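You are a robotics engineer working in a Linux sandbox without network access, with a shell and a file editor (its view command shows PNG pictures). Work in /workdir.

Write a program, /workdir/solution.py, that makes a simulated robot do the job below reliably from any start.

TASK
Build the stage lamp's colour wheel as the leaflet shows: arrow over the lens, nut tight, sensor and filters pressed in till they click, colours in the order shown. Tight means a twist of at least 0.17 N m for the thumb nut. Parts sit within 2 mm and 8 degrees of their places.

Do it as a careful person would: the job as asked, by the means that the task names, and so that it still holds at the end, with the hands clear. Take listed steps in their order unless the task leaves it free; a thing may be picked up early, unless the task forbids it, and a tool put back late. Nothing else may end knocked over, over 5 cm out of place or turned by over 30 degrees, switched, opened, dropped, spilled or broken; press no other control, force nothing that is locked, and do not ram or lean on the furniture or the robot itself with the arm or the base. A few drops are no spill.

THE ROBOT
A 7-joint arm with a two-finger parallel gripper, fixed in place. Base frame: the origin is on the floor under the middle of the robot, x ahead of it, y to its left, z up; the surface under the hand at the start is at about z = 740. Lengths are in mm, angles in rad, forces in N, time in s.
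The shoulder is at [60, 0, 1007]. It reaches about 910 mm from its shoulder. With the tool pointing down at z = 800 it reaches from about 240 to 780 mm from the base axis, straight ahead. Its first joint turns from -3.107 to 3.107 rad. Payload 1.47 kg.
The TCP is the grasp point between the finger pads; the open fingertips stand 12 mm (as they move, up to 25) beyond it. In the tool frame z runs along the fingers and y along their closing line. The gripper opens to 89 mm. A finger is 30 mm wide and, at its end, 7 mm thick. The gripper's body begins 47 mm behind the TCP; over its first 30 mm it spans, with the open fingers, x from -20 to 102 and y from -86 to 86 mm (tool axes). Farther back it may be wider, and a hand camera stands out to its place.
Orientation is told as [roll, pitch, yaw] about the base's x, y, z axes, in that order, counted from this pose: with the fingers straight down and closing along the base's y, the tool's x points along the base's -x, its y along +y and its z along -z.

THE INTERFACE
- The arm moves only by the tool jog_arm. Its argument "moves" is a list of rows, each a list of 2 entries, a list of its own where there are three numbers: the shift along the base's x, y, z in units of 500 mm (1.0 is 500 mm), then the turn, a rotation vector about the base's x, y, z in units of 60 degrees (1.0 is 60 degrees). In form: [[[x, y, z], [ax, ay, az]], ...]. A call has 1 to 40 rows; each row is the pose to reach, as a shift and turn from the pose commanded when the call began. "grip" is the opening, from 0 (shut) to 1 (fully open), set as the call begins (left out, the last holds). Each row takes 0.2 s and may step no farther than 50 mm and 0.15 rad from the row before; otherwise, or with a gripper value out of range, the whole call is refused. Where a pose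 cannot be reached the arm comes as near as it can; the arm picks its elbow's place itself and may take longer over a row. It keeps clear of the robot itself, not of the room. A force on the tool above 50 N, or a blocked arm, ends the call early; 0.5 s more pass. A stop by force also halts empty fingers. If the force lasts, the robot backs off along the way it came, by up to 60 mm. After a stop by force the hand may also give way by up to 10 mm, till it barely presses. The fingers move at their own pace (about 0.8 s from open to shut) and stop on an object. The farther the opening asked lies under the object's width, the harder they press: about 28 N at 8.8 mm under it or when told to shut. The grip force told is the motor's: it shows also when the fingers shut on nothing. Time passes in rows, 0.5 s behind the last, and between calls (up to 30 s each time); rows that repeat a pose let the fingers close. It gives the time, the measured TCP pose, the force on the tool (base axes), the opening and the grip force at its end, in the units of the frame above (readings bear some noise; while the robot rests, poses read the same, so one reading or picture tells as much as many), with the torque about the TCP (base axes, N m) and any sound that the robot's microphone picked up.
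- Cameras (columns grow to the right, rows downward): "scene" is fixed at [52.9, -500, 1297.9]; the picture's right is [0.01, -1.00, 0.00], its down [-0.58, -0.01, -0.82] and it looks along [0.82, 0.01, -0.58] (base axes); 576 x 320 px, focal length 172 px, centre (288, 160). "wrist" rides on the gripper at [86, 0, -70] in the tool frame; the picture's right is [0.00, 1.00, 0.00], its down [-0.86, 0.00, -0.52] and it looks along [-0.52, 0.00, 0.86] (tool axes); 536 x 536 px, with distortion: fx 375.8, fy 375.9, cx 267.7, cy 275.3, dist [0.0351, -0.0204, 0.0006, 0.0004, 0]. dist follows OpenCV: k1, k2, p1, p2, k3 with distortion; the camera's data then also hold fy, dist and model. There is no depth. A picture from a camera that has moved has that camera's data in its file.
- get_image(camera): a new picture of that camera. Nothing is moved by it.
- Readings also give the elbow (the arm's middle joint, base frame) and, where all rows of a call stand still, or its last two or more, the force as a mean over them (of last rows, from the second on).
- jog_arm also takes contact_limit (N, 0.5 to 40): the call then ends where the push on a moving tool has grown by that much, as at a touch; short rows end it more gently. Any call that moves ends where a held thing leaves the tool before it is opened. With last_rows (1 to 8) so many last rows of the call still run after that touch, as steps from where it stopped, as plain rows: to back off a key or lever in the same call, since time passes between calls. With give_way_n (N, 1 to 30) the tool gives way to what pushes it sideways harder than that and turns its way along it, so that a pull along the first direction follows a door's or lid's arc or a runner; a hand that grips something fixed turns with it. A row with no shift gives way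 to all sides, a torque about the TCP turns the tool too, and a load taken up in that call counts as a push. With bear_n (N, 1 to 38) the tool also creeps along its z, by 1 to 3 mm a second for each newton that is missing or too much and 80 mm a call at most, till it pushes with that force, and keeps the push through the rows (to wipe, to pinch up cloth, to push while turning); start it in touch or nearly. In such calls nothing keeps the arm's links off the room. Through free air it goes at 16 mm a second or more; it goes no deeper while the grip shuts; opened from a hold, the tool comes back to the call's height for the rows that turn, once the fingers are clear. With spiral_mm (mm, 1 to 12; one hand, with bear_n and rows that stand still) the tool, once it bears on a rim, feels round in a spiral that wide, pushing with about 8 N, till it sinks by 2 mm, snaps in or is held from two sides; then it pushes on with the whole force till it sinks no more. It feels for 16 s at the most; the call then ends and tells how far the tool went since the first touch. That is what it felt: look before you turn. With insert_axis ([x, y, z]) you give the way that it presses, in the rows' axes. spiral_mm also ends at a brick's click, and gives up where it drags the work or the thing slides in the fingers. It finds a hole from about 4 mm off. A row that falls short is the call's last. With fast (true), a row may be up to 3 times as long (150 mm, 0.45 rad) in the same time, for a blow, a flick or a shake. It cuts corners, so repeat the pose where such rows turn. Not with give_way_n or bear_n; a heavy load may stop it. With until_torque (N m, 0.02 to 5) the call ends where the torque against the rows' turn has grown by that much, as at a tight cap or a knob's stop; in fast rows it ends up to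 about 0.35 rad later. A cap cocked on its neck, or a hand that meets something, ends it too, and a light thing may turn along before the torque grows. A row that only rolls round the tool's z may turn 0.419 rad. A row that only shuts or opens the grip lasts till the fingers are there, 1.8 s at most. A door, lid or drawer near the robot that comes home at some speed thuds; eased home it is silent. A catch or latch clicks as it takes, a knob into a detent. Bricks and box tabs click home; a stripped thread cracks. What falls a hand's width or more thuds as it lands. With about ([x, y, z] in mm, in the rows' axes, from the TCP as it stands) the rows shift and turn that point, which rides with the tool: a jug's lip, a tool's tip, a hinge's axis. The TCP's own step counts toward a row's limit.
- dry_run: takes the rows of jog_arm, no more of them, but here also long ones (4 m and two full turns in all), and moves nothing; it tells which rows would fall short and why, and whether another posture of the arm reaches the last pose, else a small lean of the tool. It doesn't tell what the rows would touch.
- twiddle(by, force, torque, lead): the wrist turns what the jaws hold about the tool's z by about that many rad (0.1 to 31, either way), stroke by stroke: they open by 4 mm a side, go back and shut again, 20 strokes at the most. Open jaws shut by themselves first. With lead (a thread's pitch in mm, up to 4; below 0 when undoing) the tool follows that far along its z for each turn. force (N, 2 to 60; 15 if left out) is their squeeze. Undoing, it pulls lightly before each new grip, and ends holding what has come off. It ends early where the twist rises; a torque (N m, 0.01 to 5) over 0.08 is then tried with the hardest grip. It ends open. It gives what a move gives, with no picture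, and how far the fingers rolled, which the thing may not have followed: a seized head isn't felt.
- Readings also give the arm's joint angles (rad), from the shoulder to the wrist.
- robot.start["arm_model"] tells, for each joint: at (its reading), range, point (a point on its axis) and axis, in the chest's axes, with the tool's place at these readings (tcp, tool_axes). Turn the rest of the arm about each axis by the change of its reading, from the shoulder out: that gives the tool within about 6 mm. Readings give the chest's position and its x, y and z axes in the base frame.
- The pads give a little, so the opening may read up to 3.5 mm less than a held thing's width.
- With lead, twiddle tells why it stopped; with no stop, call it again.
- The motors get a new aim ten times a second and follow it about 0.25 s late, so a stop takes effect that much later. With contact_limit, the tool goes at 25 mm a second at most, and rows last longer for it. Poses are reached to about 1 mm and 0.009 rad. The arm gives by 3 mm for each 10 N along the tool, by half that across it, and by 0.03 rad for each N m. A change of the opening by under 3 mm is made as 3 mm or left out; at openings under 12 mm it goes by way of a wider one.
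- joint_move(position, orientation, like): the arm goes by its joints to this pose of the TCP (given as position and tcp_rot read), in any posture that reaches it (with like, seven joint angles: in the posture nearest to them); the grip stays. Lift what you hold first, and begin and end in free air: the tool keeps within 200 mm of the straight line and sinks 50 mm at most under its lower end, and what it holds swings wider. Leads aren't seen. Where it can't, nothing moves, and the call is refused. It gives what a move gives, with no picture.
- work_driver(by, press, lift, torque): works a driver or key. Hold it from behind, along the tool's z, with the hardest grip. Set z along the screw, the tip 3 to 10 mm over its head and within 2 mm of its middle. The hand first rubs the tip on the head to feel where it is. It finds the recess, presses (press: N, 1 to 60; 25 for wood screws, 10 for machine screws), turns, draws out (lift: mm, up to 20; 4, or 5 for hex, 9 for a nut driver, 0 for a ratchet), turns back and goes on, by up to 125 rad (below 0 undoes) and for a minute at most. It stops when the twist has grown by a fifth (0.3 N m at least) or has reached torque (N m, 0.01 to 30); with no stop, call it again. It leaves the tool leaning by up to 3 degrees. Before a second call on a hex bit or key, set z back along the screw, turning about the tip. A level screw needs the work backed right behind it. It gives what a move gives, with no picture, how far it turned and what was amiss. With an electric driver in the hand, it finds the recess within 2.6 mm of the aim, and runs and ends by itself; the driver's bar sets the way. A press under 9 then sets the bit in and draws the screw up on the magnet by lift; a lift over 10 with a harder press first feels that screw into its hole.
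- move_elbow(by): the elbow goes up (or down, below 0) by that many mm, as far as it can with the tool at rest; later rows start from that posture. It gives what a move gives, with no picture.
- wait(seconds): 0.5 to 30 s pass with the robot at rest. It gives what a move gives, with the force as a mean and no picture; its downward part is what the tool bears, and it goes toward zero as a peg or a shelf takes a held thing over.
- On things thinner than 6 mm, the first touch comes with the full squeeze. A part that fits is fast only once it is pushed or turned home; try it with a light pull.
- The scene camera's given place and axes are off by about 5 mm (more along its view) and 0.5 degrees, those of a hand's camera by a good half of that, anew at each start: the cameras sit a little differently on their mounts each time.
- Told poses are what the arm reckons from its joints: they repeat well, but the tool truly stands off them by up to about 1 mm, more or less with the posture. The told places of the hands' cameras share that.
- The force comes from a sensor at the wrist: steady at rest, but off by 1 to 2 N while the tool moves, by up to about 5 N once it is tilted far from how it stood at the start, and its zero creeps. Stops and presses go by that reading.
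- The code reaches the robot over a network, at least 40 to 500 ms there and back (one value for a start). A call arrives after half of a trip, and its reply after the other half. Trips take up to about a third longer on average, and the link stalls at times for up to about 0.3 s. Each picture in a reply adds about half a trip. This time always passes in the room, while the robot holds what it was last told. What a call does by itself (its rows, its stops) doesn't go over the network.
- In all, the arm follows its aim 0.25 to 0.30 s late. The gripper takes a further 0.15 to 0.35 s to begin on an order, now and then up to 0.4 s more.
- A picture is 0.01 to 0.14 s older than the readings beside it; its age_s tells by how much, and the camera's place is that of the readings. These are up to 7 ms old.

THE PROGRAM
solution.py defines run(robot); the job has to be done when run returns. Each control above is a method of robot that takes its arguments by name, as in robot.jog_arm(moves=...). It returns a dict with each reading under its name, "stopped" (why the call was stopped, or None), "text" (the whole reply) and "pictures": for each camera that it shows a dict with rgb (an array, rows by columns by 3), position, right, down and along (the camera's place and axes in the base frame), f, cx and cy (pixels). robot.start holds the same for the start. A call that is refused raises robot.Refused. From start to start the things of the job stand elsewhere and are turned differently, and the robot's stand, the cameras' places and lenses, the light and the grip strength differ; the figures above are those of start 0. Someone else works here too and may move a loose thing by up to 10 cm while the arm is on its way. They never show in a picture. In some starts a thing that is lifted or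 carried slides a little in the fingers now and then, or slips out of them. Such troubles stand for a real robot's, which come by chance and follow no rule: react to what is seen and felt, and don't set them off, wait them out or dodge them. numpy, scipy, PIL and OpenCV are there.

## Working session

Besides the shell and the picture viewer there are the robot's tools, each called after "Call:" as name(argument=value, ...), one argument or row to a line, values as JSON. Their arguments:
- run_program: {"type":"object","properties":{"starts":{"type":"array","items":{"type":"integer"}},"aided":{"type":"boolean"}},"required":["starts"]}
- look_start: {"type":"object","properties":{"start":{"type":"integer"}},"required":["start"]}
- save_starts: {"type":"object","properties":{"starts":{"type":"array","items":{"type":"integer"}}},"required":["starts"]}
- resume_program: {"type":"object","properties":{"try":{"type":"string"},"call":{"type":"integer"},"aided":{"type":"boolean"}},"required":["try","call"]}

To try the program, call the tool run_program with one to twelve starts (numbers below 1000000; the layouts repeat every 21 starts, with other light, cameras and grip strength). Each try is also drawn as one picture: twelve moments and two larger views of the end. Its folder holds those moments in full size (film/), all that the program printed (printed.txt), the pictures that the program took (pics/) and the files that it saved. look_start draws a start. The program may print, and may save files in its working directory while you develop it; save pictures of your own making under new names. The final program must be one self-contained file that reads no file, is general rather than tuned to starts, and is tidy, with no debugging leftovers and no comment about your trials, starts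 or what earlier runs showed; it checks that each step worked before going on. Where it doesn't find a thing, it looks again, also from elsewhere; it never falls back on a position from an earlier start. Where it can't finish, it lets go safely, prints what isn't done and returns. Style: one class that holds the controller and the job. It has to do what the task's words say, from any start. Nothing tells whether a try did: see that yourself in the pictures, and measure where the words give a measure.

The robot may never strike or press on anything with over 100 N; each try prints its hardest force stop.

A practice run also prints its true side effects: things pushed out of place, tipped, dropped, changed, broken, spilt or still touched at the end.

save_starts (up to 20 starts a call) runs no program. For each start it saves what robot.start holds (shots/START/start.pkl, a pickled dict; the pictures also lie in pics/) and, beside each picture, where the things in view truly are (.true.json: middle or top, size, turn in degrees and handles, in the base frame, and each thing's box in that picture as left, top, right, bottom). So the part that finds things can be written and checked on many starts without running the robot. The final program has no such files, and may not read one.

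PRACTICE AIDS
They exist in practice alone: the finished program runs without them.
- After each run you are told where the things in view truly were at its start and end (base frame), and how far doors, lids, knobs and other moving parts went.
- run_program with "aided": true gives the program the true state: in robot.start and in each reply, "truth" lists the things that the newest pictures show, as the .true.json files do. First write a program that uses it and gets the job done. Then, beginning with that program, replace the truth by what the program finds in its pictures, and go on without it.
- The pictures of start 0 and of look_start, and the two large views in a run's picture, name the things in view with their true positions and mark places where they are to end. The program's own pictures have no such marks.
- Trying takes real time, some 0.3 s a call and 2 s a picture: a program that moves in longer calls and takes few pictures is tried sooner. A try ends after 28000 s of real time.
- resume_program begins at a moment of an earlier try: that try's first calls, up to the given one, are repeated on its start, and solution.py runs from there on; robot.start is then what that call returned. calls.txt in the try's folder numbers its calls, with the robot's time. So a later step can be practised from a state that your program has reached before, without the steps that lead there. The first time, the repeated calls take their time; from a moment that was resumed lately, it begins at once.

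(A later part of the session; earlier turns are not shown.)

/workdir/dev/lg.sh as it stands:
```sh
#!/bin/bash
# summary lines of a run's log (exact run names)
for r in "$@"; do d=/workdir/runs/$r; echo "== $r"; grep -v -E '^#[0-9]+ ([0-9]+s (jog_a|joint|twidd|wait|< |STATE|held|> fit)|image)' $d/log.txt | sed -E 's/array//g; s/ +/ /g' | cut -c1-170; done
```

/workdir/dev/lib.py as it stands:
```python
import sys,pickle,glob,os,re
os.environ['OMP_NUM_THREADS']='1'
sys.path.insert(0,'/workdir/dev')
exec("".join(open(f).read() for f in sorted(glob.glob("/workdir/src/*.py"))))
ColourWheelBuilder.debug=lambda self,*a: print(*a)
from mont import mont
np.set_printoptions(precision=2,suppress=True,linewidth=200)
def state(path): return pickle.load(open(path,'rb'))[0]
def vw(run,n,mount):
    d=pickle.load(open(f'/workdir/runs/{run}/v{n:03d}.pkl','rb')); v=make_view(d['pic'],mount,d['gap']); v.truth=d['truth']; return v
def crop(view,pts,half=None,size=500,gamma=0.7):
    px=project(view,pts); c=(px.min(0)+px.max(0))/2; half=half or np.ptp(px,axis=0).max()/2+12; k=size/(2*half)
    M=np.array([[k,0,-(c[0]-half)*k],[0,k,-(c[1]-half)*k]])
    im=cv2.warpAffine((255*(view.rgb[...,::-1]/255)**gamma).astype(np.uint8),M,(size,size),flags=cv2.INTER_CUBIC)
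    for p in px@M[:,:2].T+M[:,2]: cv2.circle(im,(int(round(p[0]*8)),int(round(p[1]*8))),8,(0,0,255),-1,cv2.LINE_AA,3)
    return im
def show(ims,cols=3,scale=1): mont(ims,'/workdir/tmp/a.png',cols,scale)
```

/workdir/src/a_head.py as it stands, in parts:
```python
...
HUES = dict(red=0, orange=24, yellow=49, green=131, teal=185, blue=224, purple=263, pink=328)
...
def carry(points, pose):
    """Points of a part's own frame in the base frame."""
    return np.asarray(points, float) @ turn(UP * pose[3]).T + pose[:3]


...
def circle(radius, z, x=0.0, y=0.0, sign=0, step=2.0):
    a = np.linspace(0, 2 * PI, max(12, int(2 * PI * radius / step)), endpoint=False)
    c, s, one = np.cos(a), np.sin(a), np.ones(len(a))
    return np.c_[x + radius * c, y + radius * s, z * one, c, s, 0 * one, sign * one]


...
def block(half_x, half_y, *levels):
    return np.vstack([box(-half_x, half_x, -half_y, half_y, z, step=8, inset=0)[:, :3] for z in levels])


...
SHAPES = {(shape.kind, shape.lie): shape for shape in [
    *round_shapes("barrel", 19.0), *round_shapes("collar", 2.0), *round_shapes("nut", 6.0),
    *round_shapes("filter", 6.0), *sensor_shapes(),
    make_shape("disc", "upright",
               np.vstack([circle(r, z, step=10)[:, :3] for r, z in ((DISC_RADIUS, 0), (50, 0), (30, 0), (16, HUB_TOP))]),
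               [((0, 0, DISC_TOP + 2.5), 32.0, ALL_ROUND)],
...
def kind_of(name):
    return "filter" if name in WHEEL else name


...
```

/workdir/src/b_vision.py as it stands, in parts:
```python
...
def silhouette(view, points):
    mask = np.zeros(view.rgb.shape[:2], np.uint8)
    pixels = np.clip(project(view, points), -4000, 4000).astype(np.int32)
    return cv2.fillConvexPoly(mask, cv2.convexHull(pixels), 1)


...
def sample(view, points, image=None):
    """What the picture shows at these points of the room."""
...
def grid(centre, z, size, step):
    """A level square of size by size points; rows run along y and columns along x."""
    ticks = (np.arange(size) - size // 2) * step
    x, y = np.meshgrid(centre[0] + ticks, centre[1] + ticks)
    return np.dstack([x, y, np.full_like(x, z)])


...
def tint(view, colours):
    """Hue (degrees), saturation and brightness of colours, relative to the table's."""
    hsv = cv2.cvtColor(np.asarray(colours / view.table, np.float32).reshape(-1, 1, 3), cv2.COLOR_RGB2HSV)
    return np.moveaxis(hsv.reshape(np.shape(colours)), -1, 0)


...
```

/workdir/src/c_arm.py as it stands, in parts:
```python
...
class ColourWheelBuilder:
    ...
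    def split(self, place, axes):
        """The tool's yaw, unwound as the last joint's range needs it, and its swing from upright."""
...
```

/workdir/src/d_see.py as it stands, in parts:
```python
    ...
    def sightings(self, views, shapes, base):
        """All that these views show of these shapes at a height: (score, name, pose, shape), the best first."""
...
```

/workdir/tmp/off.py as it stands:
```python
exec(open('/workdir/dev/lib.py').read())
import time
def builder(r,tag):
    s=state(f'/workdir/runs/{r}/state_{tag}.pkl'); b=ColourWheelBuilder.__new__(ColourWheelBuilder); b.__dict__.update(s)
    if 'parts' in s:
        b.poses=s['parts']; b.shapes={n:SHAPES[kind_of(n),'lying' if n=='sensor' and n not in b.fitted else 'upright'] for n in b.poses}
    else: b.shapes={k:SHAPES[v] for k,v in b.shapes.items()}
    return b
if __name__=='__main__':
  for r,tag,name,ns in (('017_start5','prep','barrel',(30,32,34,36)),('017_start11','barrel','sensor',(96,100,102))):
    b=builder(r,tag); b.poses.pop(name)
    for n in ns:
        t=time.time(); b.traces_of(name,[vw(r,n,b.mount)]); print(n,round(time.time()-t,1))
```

```bash
cd /workdir; dev/lg.sh 022_start14 | sed -n '/check barrel/,/check sensor/p' | cut -c1-150
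```

```text
#47 103s check barrel [-0.99 0.43 0. -0. ] 0.86 barrel
#47 103s > tip_up sensor
#50 108s locate sensor [(1.01, ([ 722.22, -148.62, 739.78, 1.61]), 'lying'), (0.69, ([ 728.13, -147.92, 739.78, 1.61]), 'on edge')]
#54 113s MISHAP the fingers missed the sensor
#56 116s > search sensor
#59 120s traces sensor [(0.89, ([681.5, -68.9, 739.8, 1.2]), 'lying'), (0.82, ([688.5, -74.4, 739.8, 2.7]), 'upright'), (0.63, ([690.5, -50.9, 739.8, 
#59 120s > tip_up sensor
#62 128s locate sensor [(0.97, ([682. , -68.49, 739.78, 1.14]), 'lying'), (0.65, ([682.95, -68.23, 739.78, 1.14]), 'on edge')]
#65 132s > set_down
#69 142s set down [1.04 0.06 0.1 ]
#71 144s > tip_up sensor
#73 148s locate sensor [(1.05, ([669.12, -60.2 , 739.78, 3.06]), 'lying'), (0.42, ([666.42, -60.14, 739.78, 3.19]), 'on edge')]
#76 153s > set_down
#81 163s set down [-0.53 0.32 1.84]
#85 169s locate sensor [(1.06, ([549.15, -99.83, 739.78, 6.1 ]), 'upright'), (0.99, ([549.15, -99.83, 739.78, 2.96]), 'upright')]
#89 174s reference [-1.55 0.33 -0.08 0. 0.17 2.76] 0.83
#92 181s MISHAP the sensor slipped out of the fingers
#97 189s > search sensor
#100 192s traces sensor [(0.61, ([405.3, 50.8, 748.8, 0.8]), 'upright'), (0.59, ([388.3, 55.3, 748.8, 5.7]), 'lying')]
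#109 206s traces sensor [(0.86, ([417.1, 62.6, 748.8, 0.9]), 'upright'), (0.66, ([407.6, 68.6, 748.8, 0.9]), 'upright'), (0.64, ([406.1, 47.1, 748.8, 
#109 206s > bring_near sensor
#112 237s locate sensor [(0.53, ([415.8 , 64.36, 748.78, 1.01]), 'upright'), (0.46, ([415.8 , 64.36, 748.78, 4.16]), 'upright')]
#112 237s MISHAP the sensor is not where it was
#117 245s > search sensor
#120 248s traces sensor [(0.61, ([389.2, 54.6, 748.8, 5.7]), 'lying'), (0.55, ([405.2, 55.6, 748.8, 0.8]), 'upright'), (0.36, ([404.7, 55.6, 748.8, 0.
#129 262s traces sensor [(0.64, ([406.4, 47.3, 748.8, 2.5]), 'on edge'), (0.61, ([389.2, 54.6, 748.8, 5.7]), 'lying'), (0.6, ([417.4, 62.8, 748.8, 0.9
#147 312s traces sensor [(0.66, ([399.1, 68.8, 748.8, 0.9]), 'upright'), (0.64, ([406.4, 47.3, 748.8, 2.5]), 'on edge'), (0.64, ([399.1, 69.8, 748.8, 
#147 312s > bring_near sensor
#150 348s locate sensor [(0.58, ([411.81, 65.63, 748.78, 1.01]), 'upright'), (0.51, ([411.81, 65.63, 748.78, 4.16]), 'upright')]
#150 348s > bring_near sensor
#152 349s locate sensor [(0.62, ([414.17, 66.1 , 748.78, 0.92]), 'upright'), (0.55, ([414.17, 66.1 , 748.78, 4.07]), 'upright')]
#155 354s MISHAP the fingers missed the sensor
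#160 362s > search sensor
#163 365s traces sensor [(0.67, ([400.2, 58.3, 748.8, 2.5]), 'upright'), (0.63, ([399.7, 58.3, 748.8, 2.5]), 'upright'), (0.63, ([388.7, 55.8, 748.8, 
#172 382s traces sensor [(0.67, ([400.2, 58.3, 748.8, 2.5]), 'upright'), (0.65, ([405.9, 48.2, 748.8, 2.5]), 'on edge'), (0.63, ([399.7, 58.3, 748.8, 
#190 438s traces sensor [(0.69, ([399.4, 68.6, 748.8, 0.9]), 'upright'), (0.69, ([399.4, 69.1, 748.8, 0.9]), 'upright'), (0.67, ([400.2, 58.3, 748.8, 
#190 438s > bring_near sensor
#193 474s locate sensor [(0.66, ([412.28, 66.42, 748.78, 0.88]), 'upright'), (0.59, ([412.28, 66.42, 748.78, 4.03]), 'upright')]
#193 474s > bring_near sensor
#195 475s locate sensor [(0.63, ([416.15, 65.24, 748.78, 0.93]), 'upright'), (0.56, ([416.15, 65.24, 748.78, 4.07]), 'upright')]
#198 480s MISHAP the fingers missed the sensor
#203 488s > search sensor
#206 491s traces sensor [(0.67, ([400.7, 58.1, 748.8, 2.4]), 'upright'), (0.63, ([400.2, 58.1, 748.8, 2.5]), 'upright'), (0.61, ([389.2, 55.6, 748.8, 
#215 507s traces sensor [(0.67, ([400.7, 58.1, 748.8, 2.4]), 'upright'), (0.65, ([405.7, 48.1, 748.8, 2.5]), 'on edge'), (0.63, ([400.2, 58.1, 748.8, 
#233 564s traces sensor [(0.68, ([399.9, 68.7, 748.8, 0.9]), 'upright'), (0.68, ([399.9, 67.7, 748.8, 0.9]), 'upright'), (0.67, ([400.7, 58.1, 748.8, 
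#233 564s > bring_near sensor
#236 599s locate sensor [(0.64, ([412.27, 66.2 , 748.78, 0.89]), 'upright'), (0.57, ([412.27, 66.2 , 748.78, 4.03]), 'upright')]
#236 599s > bring_near sensor
#238 601s locate sensor [(0.64, ([415.75, 65.32, 748.78, 0.98]), 'upright'), (0.57, ([415.75, 65.32, 748.78, 4.13]), 'upright')]
#242 607s MISHAP the fingers missed the sensor
#247 615s > search sensor
#250 617s traces sensor [(0.65, ([400. , 59. , 748.8, 2.5]), 'upright'), (0.62, ([389. , 55. , 748.8, 5.7]), 'lying'), (0.54, ([405. , 56. , 748.8, 0.
#259 632s traces sensor [(0.66, ([406.6, 47.4, 748.8, 2.5]), 'on edge'), (0.65, ([400. , 59. , 748.8, 2.5]), 'upright'), (0.62, ([389. , 55. , 748.8, 
#277 686s traces sensor [(0.7, ([400.2, 68.1, 748.8, 0.9]), 'upright'), (0.68, ([398.7, 69.1, 748.8, 0.9]), 'upright'), (0.66, ([406.6, 47.4, 748.8, 2
#277 686s > bring_near sensor
#280 723s locate sensor [(0.63, ([412.16, 65.96, 748.78, 0.91]), 'upright'), (0.56, ([412.16, 65.96, 748.78, 4.05]), 'upright')]
#280 723s > bring_near sensor
#282 725s locate sensor [(0.65, ([415.36, 65.45, 748.78, 0.96]), 'upright'), (0.58, ([415.36, 65.45, 748.78, 4.1 ]), 'upright')]
#287 731s MISHAP the fingers missed the sensor
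#292 739s > search sensor
#295 742s traces sensor [(0.68, ([401. , 58.4, 748.8, 2.4]), 'upright'), (0.66, ([400.5, 58.4, 748.8, 2.5]), 'upright'), (0.6, ([389.5, 55.9, 748.8, 5
#304 759s traces sensor [(0.68, ([401. , 58.4, 748.8, 2.4]), 'upright'), (0.66, ([400.5, 58.4, 748.8, 2.5]), 'upright'), (0.65, ([406.7, 47.2, 748.8, 
#322 813s traces sensor [(0.69, ([400. , 68. , 748.8, 0.9]), 'upright'), (0.68, ([401. , 58.4, 748.8, 2.4]), 'upright'), (0.68, ([400. , 69. , 748.8, 
#322 813s > bring_near sensor
#325 849s locate sensor [(0.67, ([412.59, 65.83, 748.78, 0.9 ]), 'upright'), (0.6, ([412.59, 65.83, 748.78, 4.04]), 'upright')]
#325 849s > bring_near sensor
#327 851s locate sensor [(0.55, ([415.49, 64.92, 748.78, 0.94]), 'upright'), (0.48, ([415.49, 64.92, 748.78, 4.08]), 'upright')]
#327 851s MISHAP the sensor is not where it was
#332 859s > search sensor
#335 862s traces sensor [(0.61, ([399.8, 57.9, 748.8, 2.5]), 'upright'), (0.6, ([388.8, 55.4, 748.8, 5.7]), 'lying'), (0.53, ([412.3, 50.4, 748.8, 0.9
#344 878s traces sensor [(0.65, ([406. , 48.3, 748.8, 2.5]), 'on edge'), (0.61, ([399.8, 57.9, 748.8, 2.5]), 'upright'), (0.6, ([388.8, 55.4, 748.8, 5
#362 928s traces sensor [(0.65, ([406. , 48.3, 748.8, 2.5]), 'on edge'), (0.61, ([399.8, 57.9, 748.8, 2.5]), 'upright'), (0.6, ([390.9, 57.2, 748.8, 5
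#362 928s > tip_up sensor
#365 964s locate sensor [(0.57, ([408.08, 46.96, 748.78, 2.53]), 'on edge'), (0.5, ([405.19, 42.49, 748.78, 2.55]), 'lying')]
#370 971s > set_down
#374 979s set down [-0.55 1.28 8.5 ]
#376 982s > tip_up sensor
#379 988s locate sensor [(0.89, ([541.87, 18.24, 739.78, 3.07]), 'lying'), (0.49, ([539.41, 18.04, 739.78, 3.2 ]), 'on edge')]
#379 988s > tip_up sensor
#381 990s locate sensor [(0.97, ([541.76, 18.21, 739.78, 3.07]), 'lying'), (0.38, ([538.85, 18.24, 739.78, 3.2 ]), 'on edge')]
#386 996s > set_down
#391 1006s set down [ 1.35 -0.2 2.79]
#395 1012s locate sensor [(1.07, ([511.27, 18.86, 739.78, 0.06]), 'upright'), (1.0, ([511.27, 18.86, 739.78, 3.2 ]), 'upright')]
#399 1017s reference [-0.08 -0.24 -0.07 -0. 0.21 0.72] 0.84
#403 1024s in hand [-0.06 0.94] 0.41
#403 1024s SLID [ 0.37 0.78 1.81 0.06 -2.49 -1.13] 0.9 True
#403 1024s base [417.94 139.81 739.78 3.6 ] 0.66
#409 1032s touch sensor [0.78 0.65 9.43]
#411 1034s touch sensor [0.38 0.45 9.03]
#413 1038s spiral [-0.52 1.25 2.33] 
#424 1053s press sensor 26.0 2.4 True [-5.95 -1.51 0. ] [-3.6 -2.9 24.8]
#429 1058s base [417.9 139.69 739.78 3.6 ] 0.65
#429 1058s check sensor [-0.3 0.25 0. 0.01] 1.0 sensor
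```

View /workdir/runs/022_start14/film.png

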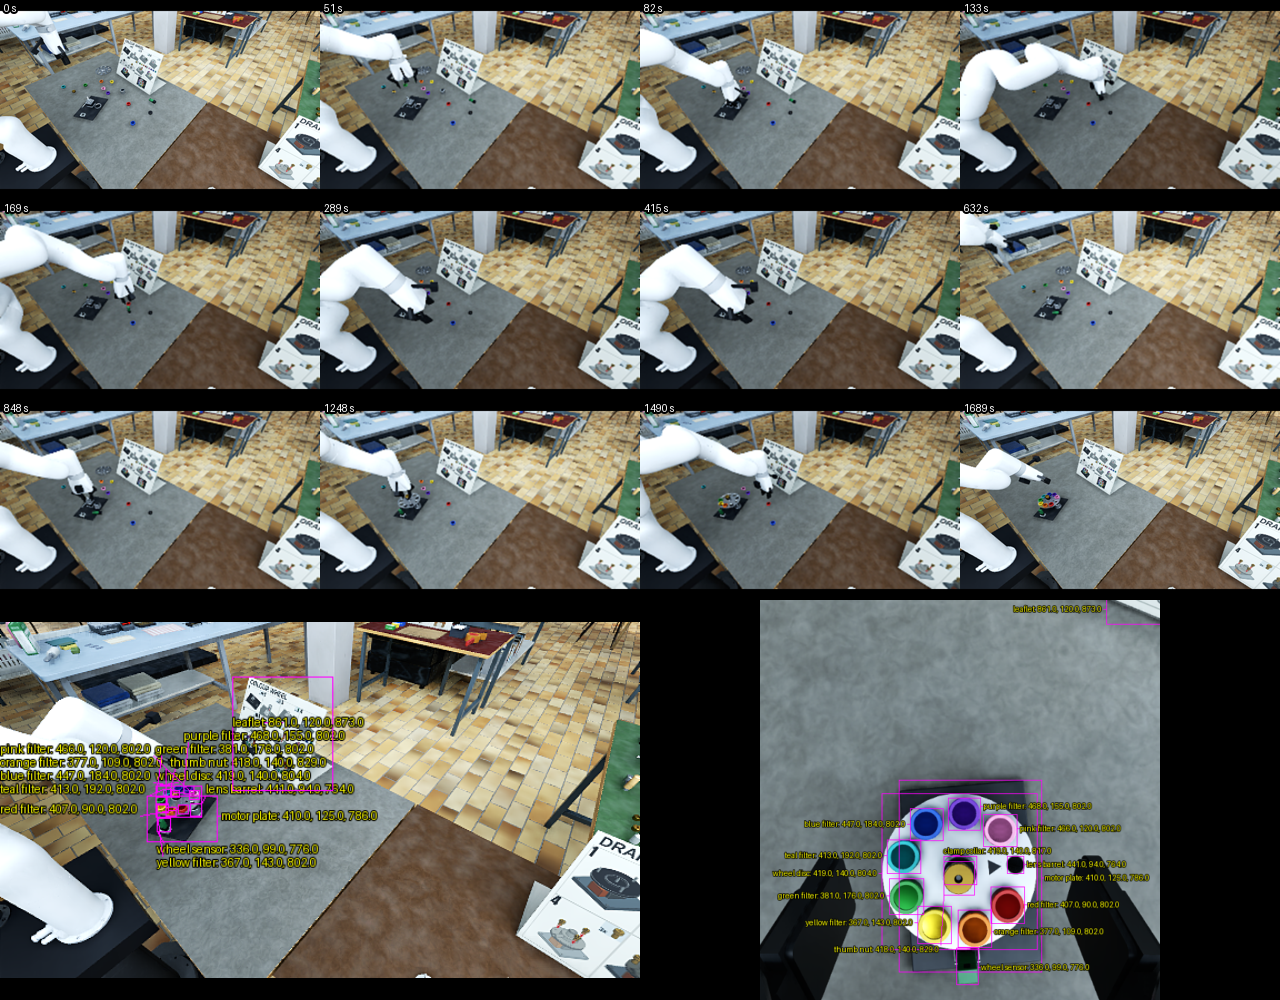

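```bash
cd /workdir && cat > tmp/q1.py <<'EOF'
exec(open('/workdir/tmp/off.py').read().split("if __name__")[0])
b=builder('022_start14','barrel')
ims=[]
for n in (100,112,150,152,365,105):
    if not os.path.exists(f'/workdir/runs/022_start14/v{n:03d}.pkl'): continue
    v=vw('022_start14',n,b.mount)
    print(n,[t for t in v.truth if 'sensor' in t['name']])
    pts=circle(45,0,step=90)[:,:3]+[402,52,760]
    ims.append(crop(v,pts,size=420))
show(ims,3)
EOF
python3 tmp/q1.py;  dev/lg.sh 022_start11 | sed -n '/check barrel/,/check sensor/p' | cut -c1-150; dev/lg.sh 022_start15 | sed -n '/check barrel/,/check sensor/p' | cut -c1-150
```

```text
100 [{'name': 'wheel sensor', 'centre': [405.0, 45.0, 755.0], 'size': [14.0, 20.0, 54.0], 'yaw': 116.0, 'tilt': 73, 'foot_top_z': [740.0, 771.0]}]
112 [{'name': 'wheel sensor', 'centre': [405.0, 45.0, 755.0], 'size': [14.0, 20.0, 54.0], 'yaw': 116.0, 'tilt': 73, 'foot_top_z': [740.0, 771.0]}]
150 [{'name': 'wheel sensor', 'centre': [405.0, 45.0, 755.0], 'size': [14.0, 20.0, 54.0], 'yaw': 116.0, 'tilt': 73, 'foot_top_z': [740.0, 771.0]}]
152 [{'name': 'wheel sensor', 'centre': [405.0, 45.0, 755.0], 'size': [14.0, 20.0, 54.0], 'yaw': 116.0, 'tilt': 73, 'foot_top_z': [740.0, 771.0]}]
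365 [{'name': 'wheel sensor', 'centre': [405.0, 45.0, 755.0], 'size': [14.0, 20.0, 54.0], 'yaw': 116.0, 'tilt': 73, 'foot_top_z': [740.0, 771.0]}]
105 [{'name': 'wheel sensor', 'centre': [405.0, 45.0, 755.0], 'size': [14.0, 20.0, 54.0], 'yaw': 116.0, 'tilt': 73, 'foot_top_z': [740.0, 771.0]}]
#55 112s check barrel [ 0.65 0.36 0. -0. ] 0.97 barrel
#55 112s > tip_up sensor
#55 112s > bring_near sensor
#55 112s MISHAP the sensor cannot be reached
#57 115s > search sensor
#60 121s traces sensor [(0.75, ([ 696. , -109.8, 740.2, 0.6]), 'upright'), (0.57, ([ 690.5, -128.8, 740.2, 2.2]), 'lying')]
#63 130s locate sensor []
#63 130s MISHAP the sensor is not where it was
#68 139s > search sensor
#71 142s traces sensor [(0.9, ([ 690.4, -129.6, 740.2, 2.2]), 'lying'), (0.67, ([ 679.9, -113.1, 740.2, 5.3]), 'lying'), (0.58, ([899.9, -7.1, 740.2, 
#71 142s > tip_up sensor
#74 150s locate sensor [(1.06, ([ 692.16, -130. , 740.16, 2.16]), 'lying'), (0.64, ([ 695.59, -130.24, 740.16, 2.17]), 'on edge')]
#77 154s > set_down
#81 162s set down [ 0.13 -0.21 -0.1 ]
#83 165s > tip_up sensor
#86 168s locate sensor [(0.95, ([ 629. , -159.25, 740.16, 2.87]), 'lying'), (0.58, ([ 625.1 , -161. , 740.16, 2.87]), 'on edge')]
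#90 174s > set_down
#95 184s set down [0.05 0.28 2.31]
#100 190s locate sensor [(1.07, ([ 527.4 , -159.72, 740.16, 5.96]), 'upright'), (1.0, ([ 527.4 , -159.72, 740.16, 2.82]), 'upright')]
#104 195s reference [-0.66 0.29 -0.37 0. 0.17 0.19] 0.82
#107 199s in hand [0.01 0.05] 0.59
#107 199s SLID [ 0.33 -0.73 1.03 -0.12 3.44 0.03] 0.89 True
#107 199s base [540.8 71.38 740.16 0.12] 0.82
#113 209s touch sensor [ 0.27 -0.12 0.3 ]
#123 223s press sensor 19.5 2.0 True [-3.72 -0.52 0. ] [-3.2 -0.2 19.1]
#128 229s base [541.37 71.44 740.16 0.12] 0.69
#128 229s check sensor [-0.3 -0.26 -0. 0.02] 1.0 sensor
#49 90s check barrel [-0.94 -0.47 0. -0. ] 0.98 barrel
#49 90s > tip_up sensor
#52 93s locate sensor [(0.93, ([661.05, 28.92, 739.96, 4.55]), 'lying'), (0.47, ([679.42, 24.79, 739.96, 4.48]), 'on edge')]
#55 97s MISHAP something is in the way at the sensor
#57 100s > search sensor
#60 104s traces sensor [(0.87, ([632.1, -14.9, 740. , 4.6]), 'lying'), (0.8, ([634.6, -13.4, 740. , 0. ]), 'upright'), (0.71, ([634.6, -12.4, 740. , 0
#60 104s > tip_up sensor
#63 111s locate sensor [(0.94, ([632.66, -14.11, 739.96, 4.6 ]), 'lying'), (0.49, ([650.63, -15.71, 739.96, 4.59]), 'on edge')]
#66 115s > set_down
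#70 124s set down [ 0.72 0.09 -0. ]
#72 126s > tip_up sensor
#74 130s locate sensor [(0.95, ([668.69, -60.07, 739.96, 3.04]), 'lying'), (0.6, ([665.78, -56.86, 739.96, 3.04]), 'on edge')]
#77 135s > set_down
#82 144s set down [-0.08 0.62 1.11]
#87 149s locate sensor [(1.07, ([549.18, -20.16, 739.96, -0.04]), 'upright'), (1.0, ([549.18, -20.16, 739.96, 3.1 ]), 'upright')]
#92 155s reference [-0.27 -0.3 -0.15 -0. 0.22 -0.25] 0.85
#95 159s in hand [0.2 0.22] 0.82
#95 159s base [536.16 250.52 739.96 4.71] 0.85
#99 166s touch sensor [-0.12 0.1 1.4 ]
#108 179s press sensor 26.0 2.0 True [-4.67 -1.36 0. ] [ 0.2 1.4 24.9]
#113 184s base [535.7 250.02 739.96 4.71] 0.68
#113 184s check sensor [-0.31 0.48 0. -0. ] 0.95 sensor
```

View /workdir/tmp/a.png

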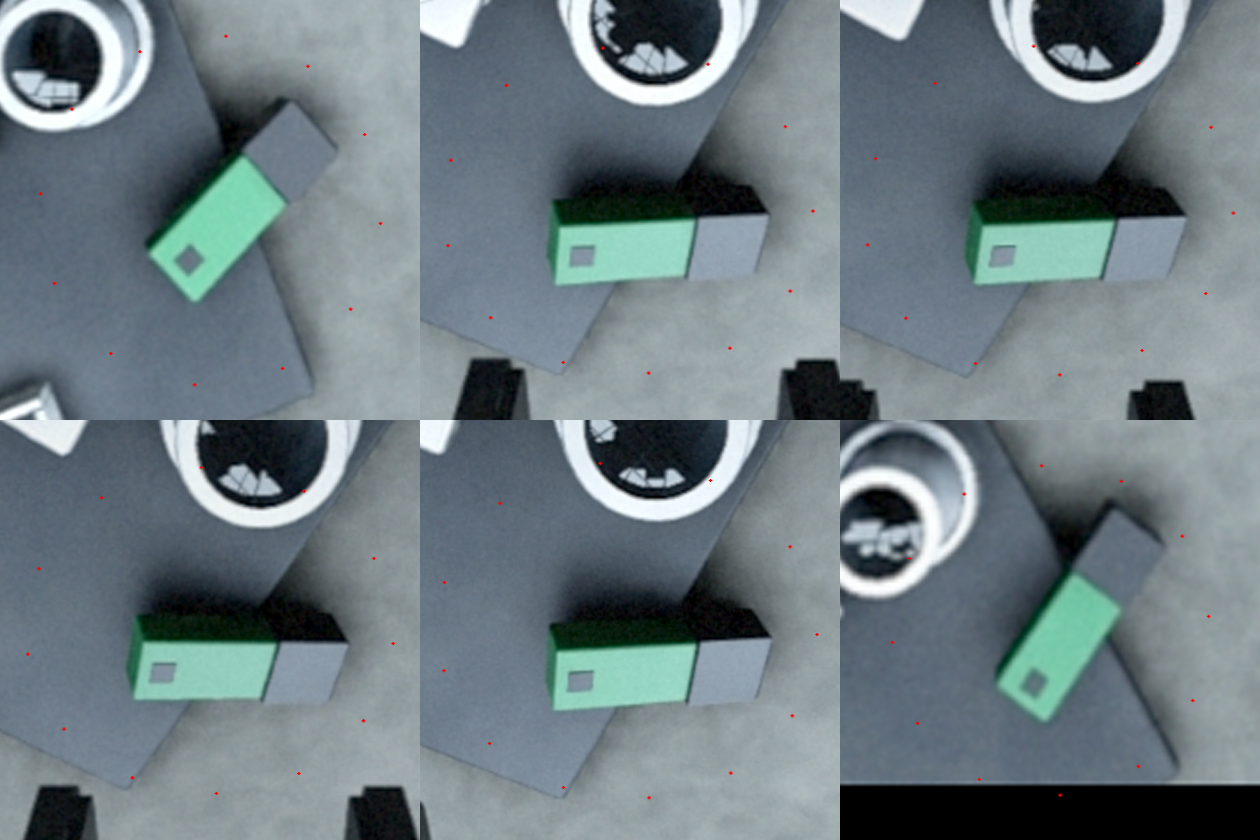

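```bash
cd /workdir && cat > tmp/q1.py <<'EOF'
exec(open('/workdir/tmp/off.py').read().split("if __name__")[0])
for tag in ('prep','barrel'):
    b=builder('022_start11',tag); print(tag,{k:v[[0,1,3]].round(1).tolist() for k,v in b.poses.items() if k in('sensor','green','collar','blue','purple','teal')})
ims=[]
for n in (37,60,63):
    if not os.path.exists(f'/workdir/runs/022_start11/v{n:03d}.pkl'): continue
    v=vw('022_start11',n,b.mount); ims.append(np.ascontiguousarray(v.rgb[...,::-1]))
    print(n,[(round(s,2),nm,p[[0,1,3]].round(1).tolist()) for s,nm,p,sh in b.sightings([v],[SHAPES['sensor','lying']],b.table)])
show(ims,3,0.8)
EOF
dev/lg.sh 022_start11 | sed -n '1,/check barrel/p' | cut -c1-150; python3 tmp/q1.py
```

```text
== 022_start11
#25 54s calibrate [541.1 71.12 740.16 0.12 -0.23 0.7 -0.68 0.39 2.04 -2.01] [0.9554655870445344, 0.8744939271255061, 0.8744186046511628, 0.92796610169
#25 54s > bring_near barrel
#28 71s locate barrel [(1.06, ([788.34, 6.61, 740.16, -0. ]), 'upright'), (0.69, ([788.24, 6.6 , 740.16, -0. ]), 'inverted')]
#31 76s MISHAP the fingers missed the barrel
#33 79s > search barrel
#36 84s traces barrel [(0.99, ([760.7, -38.7, 740.2, 0. ]), 'upright'), (0.97, ([760.7, -38.7, 740.2, 0. ]), 'inverted')]
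#39 90s locate barrel [(1.0, ([761.12, -39.22, 740.16, -0. ]), 'upright'), (0.68, ([760.95, -39.26, 740.16, -0. ]), 'inverted')]
#43 95s reference [ 0.65 0.1 -1.55 0. 0.29 -0. ] 0.99
#46 100s in hand [-0.01 0.01] 0.98
#46 100s base [541.12 70.94 740.16 0.12] 0.91
#51 108s touch barrel [ 0.67 -0.04 -0.2 ]
#55 112s base [540.82 70.76 740.16 0.12] 0.68
#55 112s check barrel [ 0.65 0.36 0. -0. ] 0.97 barrel
prep {'teal': [571.1, 262.3, 0.0], 'purple': [580.5, -81.3, 0.0], 'blue': [792.5, -121.3, 0.0], 'green': [721.5, -28.3, 0.0], 'sensor': [692.2, -128.7, 2.2], 'collar': [729.5, -205.3, 0.0]}
barrel {'teal': [571.1, 262.3, 0.0], 'purple': [581.7, -80.7, 0.0], 'blue': [792.7, -121.7, 0.0], 'green': [721.7, -28.7, 0.0], 'sensor': [952.7, -29.7, 0.0], 'collar': [728.7, -204.7, 0.0]}
60 [(np.float64(0.57), 'sensor', [690.5, -128.8, 2.2]), (np.float64(0.56), 'sensor', [953.0, -28.3, 0.0])]
63 [(np.float64(0.93), 'sensor', [691.7, -130.2, 2.2]), (np.float64(0.63), 'sensor', [681.2, -113.7, 5.3])]
```

View /workdir/tmp/a.png

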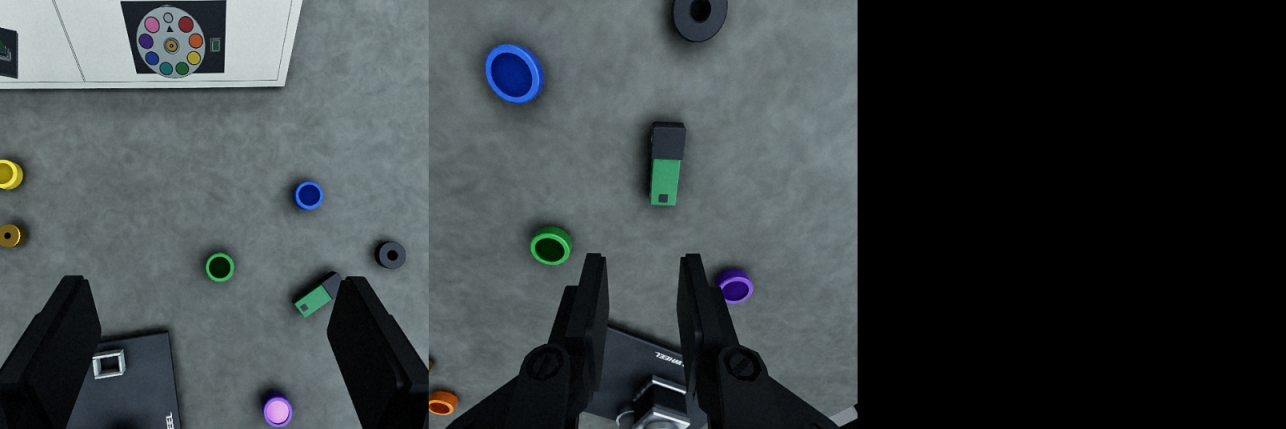

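```bash
cd /workdir && cat > tmp/q2.py <<'EOF'
exec(open('/workdir/tmp/off.py').read().split("if __name__")[0])
import collections
S=collections.defaultdict(list); P=[]
for r in sorted(glob.glob('/workdir/runs/022_*')+glob.glob('/workdir/runs/019_*')):
    r=os.path.basename(r); b=builder(r,'prep'); log=open(f'/workdir/runs/{r}/log.txt').read()
    for n,name,p,lie in re.findall(r"#(\d+) \d+s locate (\w+) \[\([\d.]+, array\(\[([^\]]*)\]\), '(\w+)'",log):
        if name in('barrel','disc','collar'): continue
        pose=np.array(eval('['+p+']')); v=vw(r,int(n),b.mount); sh=SHAPES[kind_of(name),lie] if lie!='on' else None
        if sh is None: continue
        hull=sh.hull if name!='sensor' else (block(6,9,20,54) if lie=='upright' else block(17,9,1,13)+[10,0,0])
        m=cv2.erode(silhouette(v,carry(hull,pose)),np.ones((5,5)))&v.clear
        h,s,br=tint(v,v.smooth[m>0]); ref={**HUES,'nut':40,'sensor':145}[name]; d=(h-ref+180)%360-180
        S[name].append([*np.percentile(d[s>0.25],[5,50,95]),*np.percentile(s,[10,30,50])])
    for n in re.findall(r"#(\d+) \d+s check barrel",log):
        v=vw(r,int(n),b.mount); pts=carry(grid((55,-25),9,15,3),b.poses['plate']); ok=sample(v,pts,v.clear)>0
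        if ok.sum()>10: h,s,br=tint(v,sample(v,pts)[ok]); P.append([np.median(h),np.percentile(s,90),np.median(br)])
for k,a in S.items():
    a=np.array(a); print(k,len(a),'hue5 min %.0f med %.0f | mid %.0f..%.0f | hue95 med %.0f max %.0f | sat10 med %.2f sat30 min %.2f med %.2f sat50 min %.2f'%(a[:,0].min(),np.median(a[:,0]),a[:,1].min(),a[:,1].max(),np.median(a[:,2]),a[:,2].max(),np.median(a[:,3]),a[:,4].min(),np.median(a[:,4]),a[:,5].min()))
print(np.array(P).T)
EOF
python3 tmp/q2.py
```

```text
sensor 69 hue5 min -21 med -1 | mid -2..9 | hue95 med 11 max 77 | sat10 med 0.43 sat30 min 0.30 med 0.47 sat50 min 0.31
nut 17 hue5 min -5 med -2 | mid 1..7 | hue95 med 4 max 9 | sat10 med 0.46 sat30 min 0.39 med 0.49 sat50 min 0.41
green 16 hue5 min -11 med -4 | mid -6..5 | hue95 med 5 max 8 | sat10 med 0.45 sat30 min 0.41 med 0.53 sat50 min 0.46
yellow 18 hue5 min -9 med -6 | mid -5..-0 | hue95 med 1 max 3 | sat10 med 0.50 sat30 min 0.11 med 0.59 sat50 min 0.27
orange 15 hue5 min -17 med -6 | mid -9..6 | hue95 med 15 max 23 | sat10 med 0.60 sat30 min 0.17 med 0.68 sat50 min 0.36
red 15 hue5 min -3 med -2 | mid -0..2 | hue95 med 1 max 4 | sat10 med 0.61 sat30 min 0.43 med 0.68 sat50 min 0.54
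pink 17 hue5 min -5 med -1 | mid -3..4 | hue95 med 5 max 7 | sat10 med 0.14 sat30 min 0.12 med 0.28 sat50 min 0.22
purple 14 hue5 min -7 med -4 | mid -3..15 | hue95 med 11 max 55 | sat10 med 0.50 sat30 min 0.36 med 0.59 sat50 min 0.49
blue 15 hue5 min -31 med -16 | mid -9..10 | hue95 med 4 max 15 | sat10 med 0.55 sat30 min 0.14 med 0.63 sat50 min 0.47
teal 16 hue5 min -12 med -7 | mid -5..-0 | hue95 med 0 max 1 | sat10 med 0.55 sat30 min 0.31 med 0.65 sat50 min 0.56
[[222.19 219.29 219.47 217.39 220.6  217.51 218.92 217.23 219.09 220.   219.32 220.5  220.28 217.54 220.65 216.97]
 [  0.17   0.2    0.22   0.26   0.18   0.22   0.22   0.25   0.22   0.2    0.21   0.19   0.18   0.27   0.18   0.26]
 [  0.96   0.64   0.73   0.47   0.84   0.47   0.63   0.49   0.72   0.79   0.69   0.86   0.93   0.54   0.9    0.57]]
```

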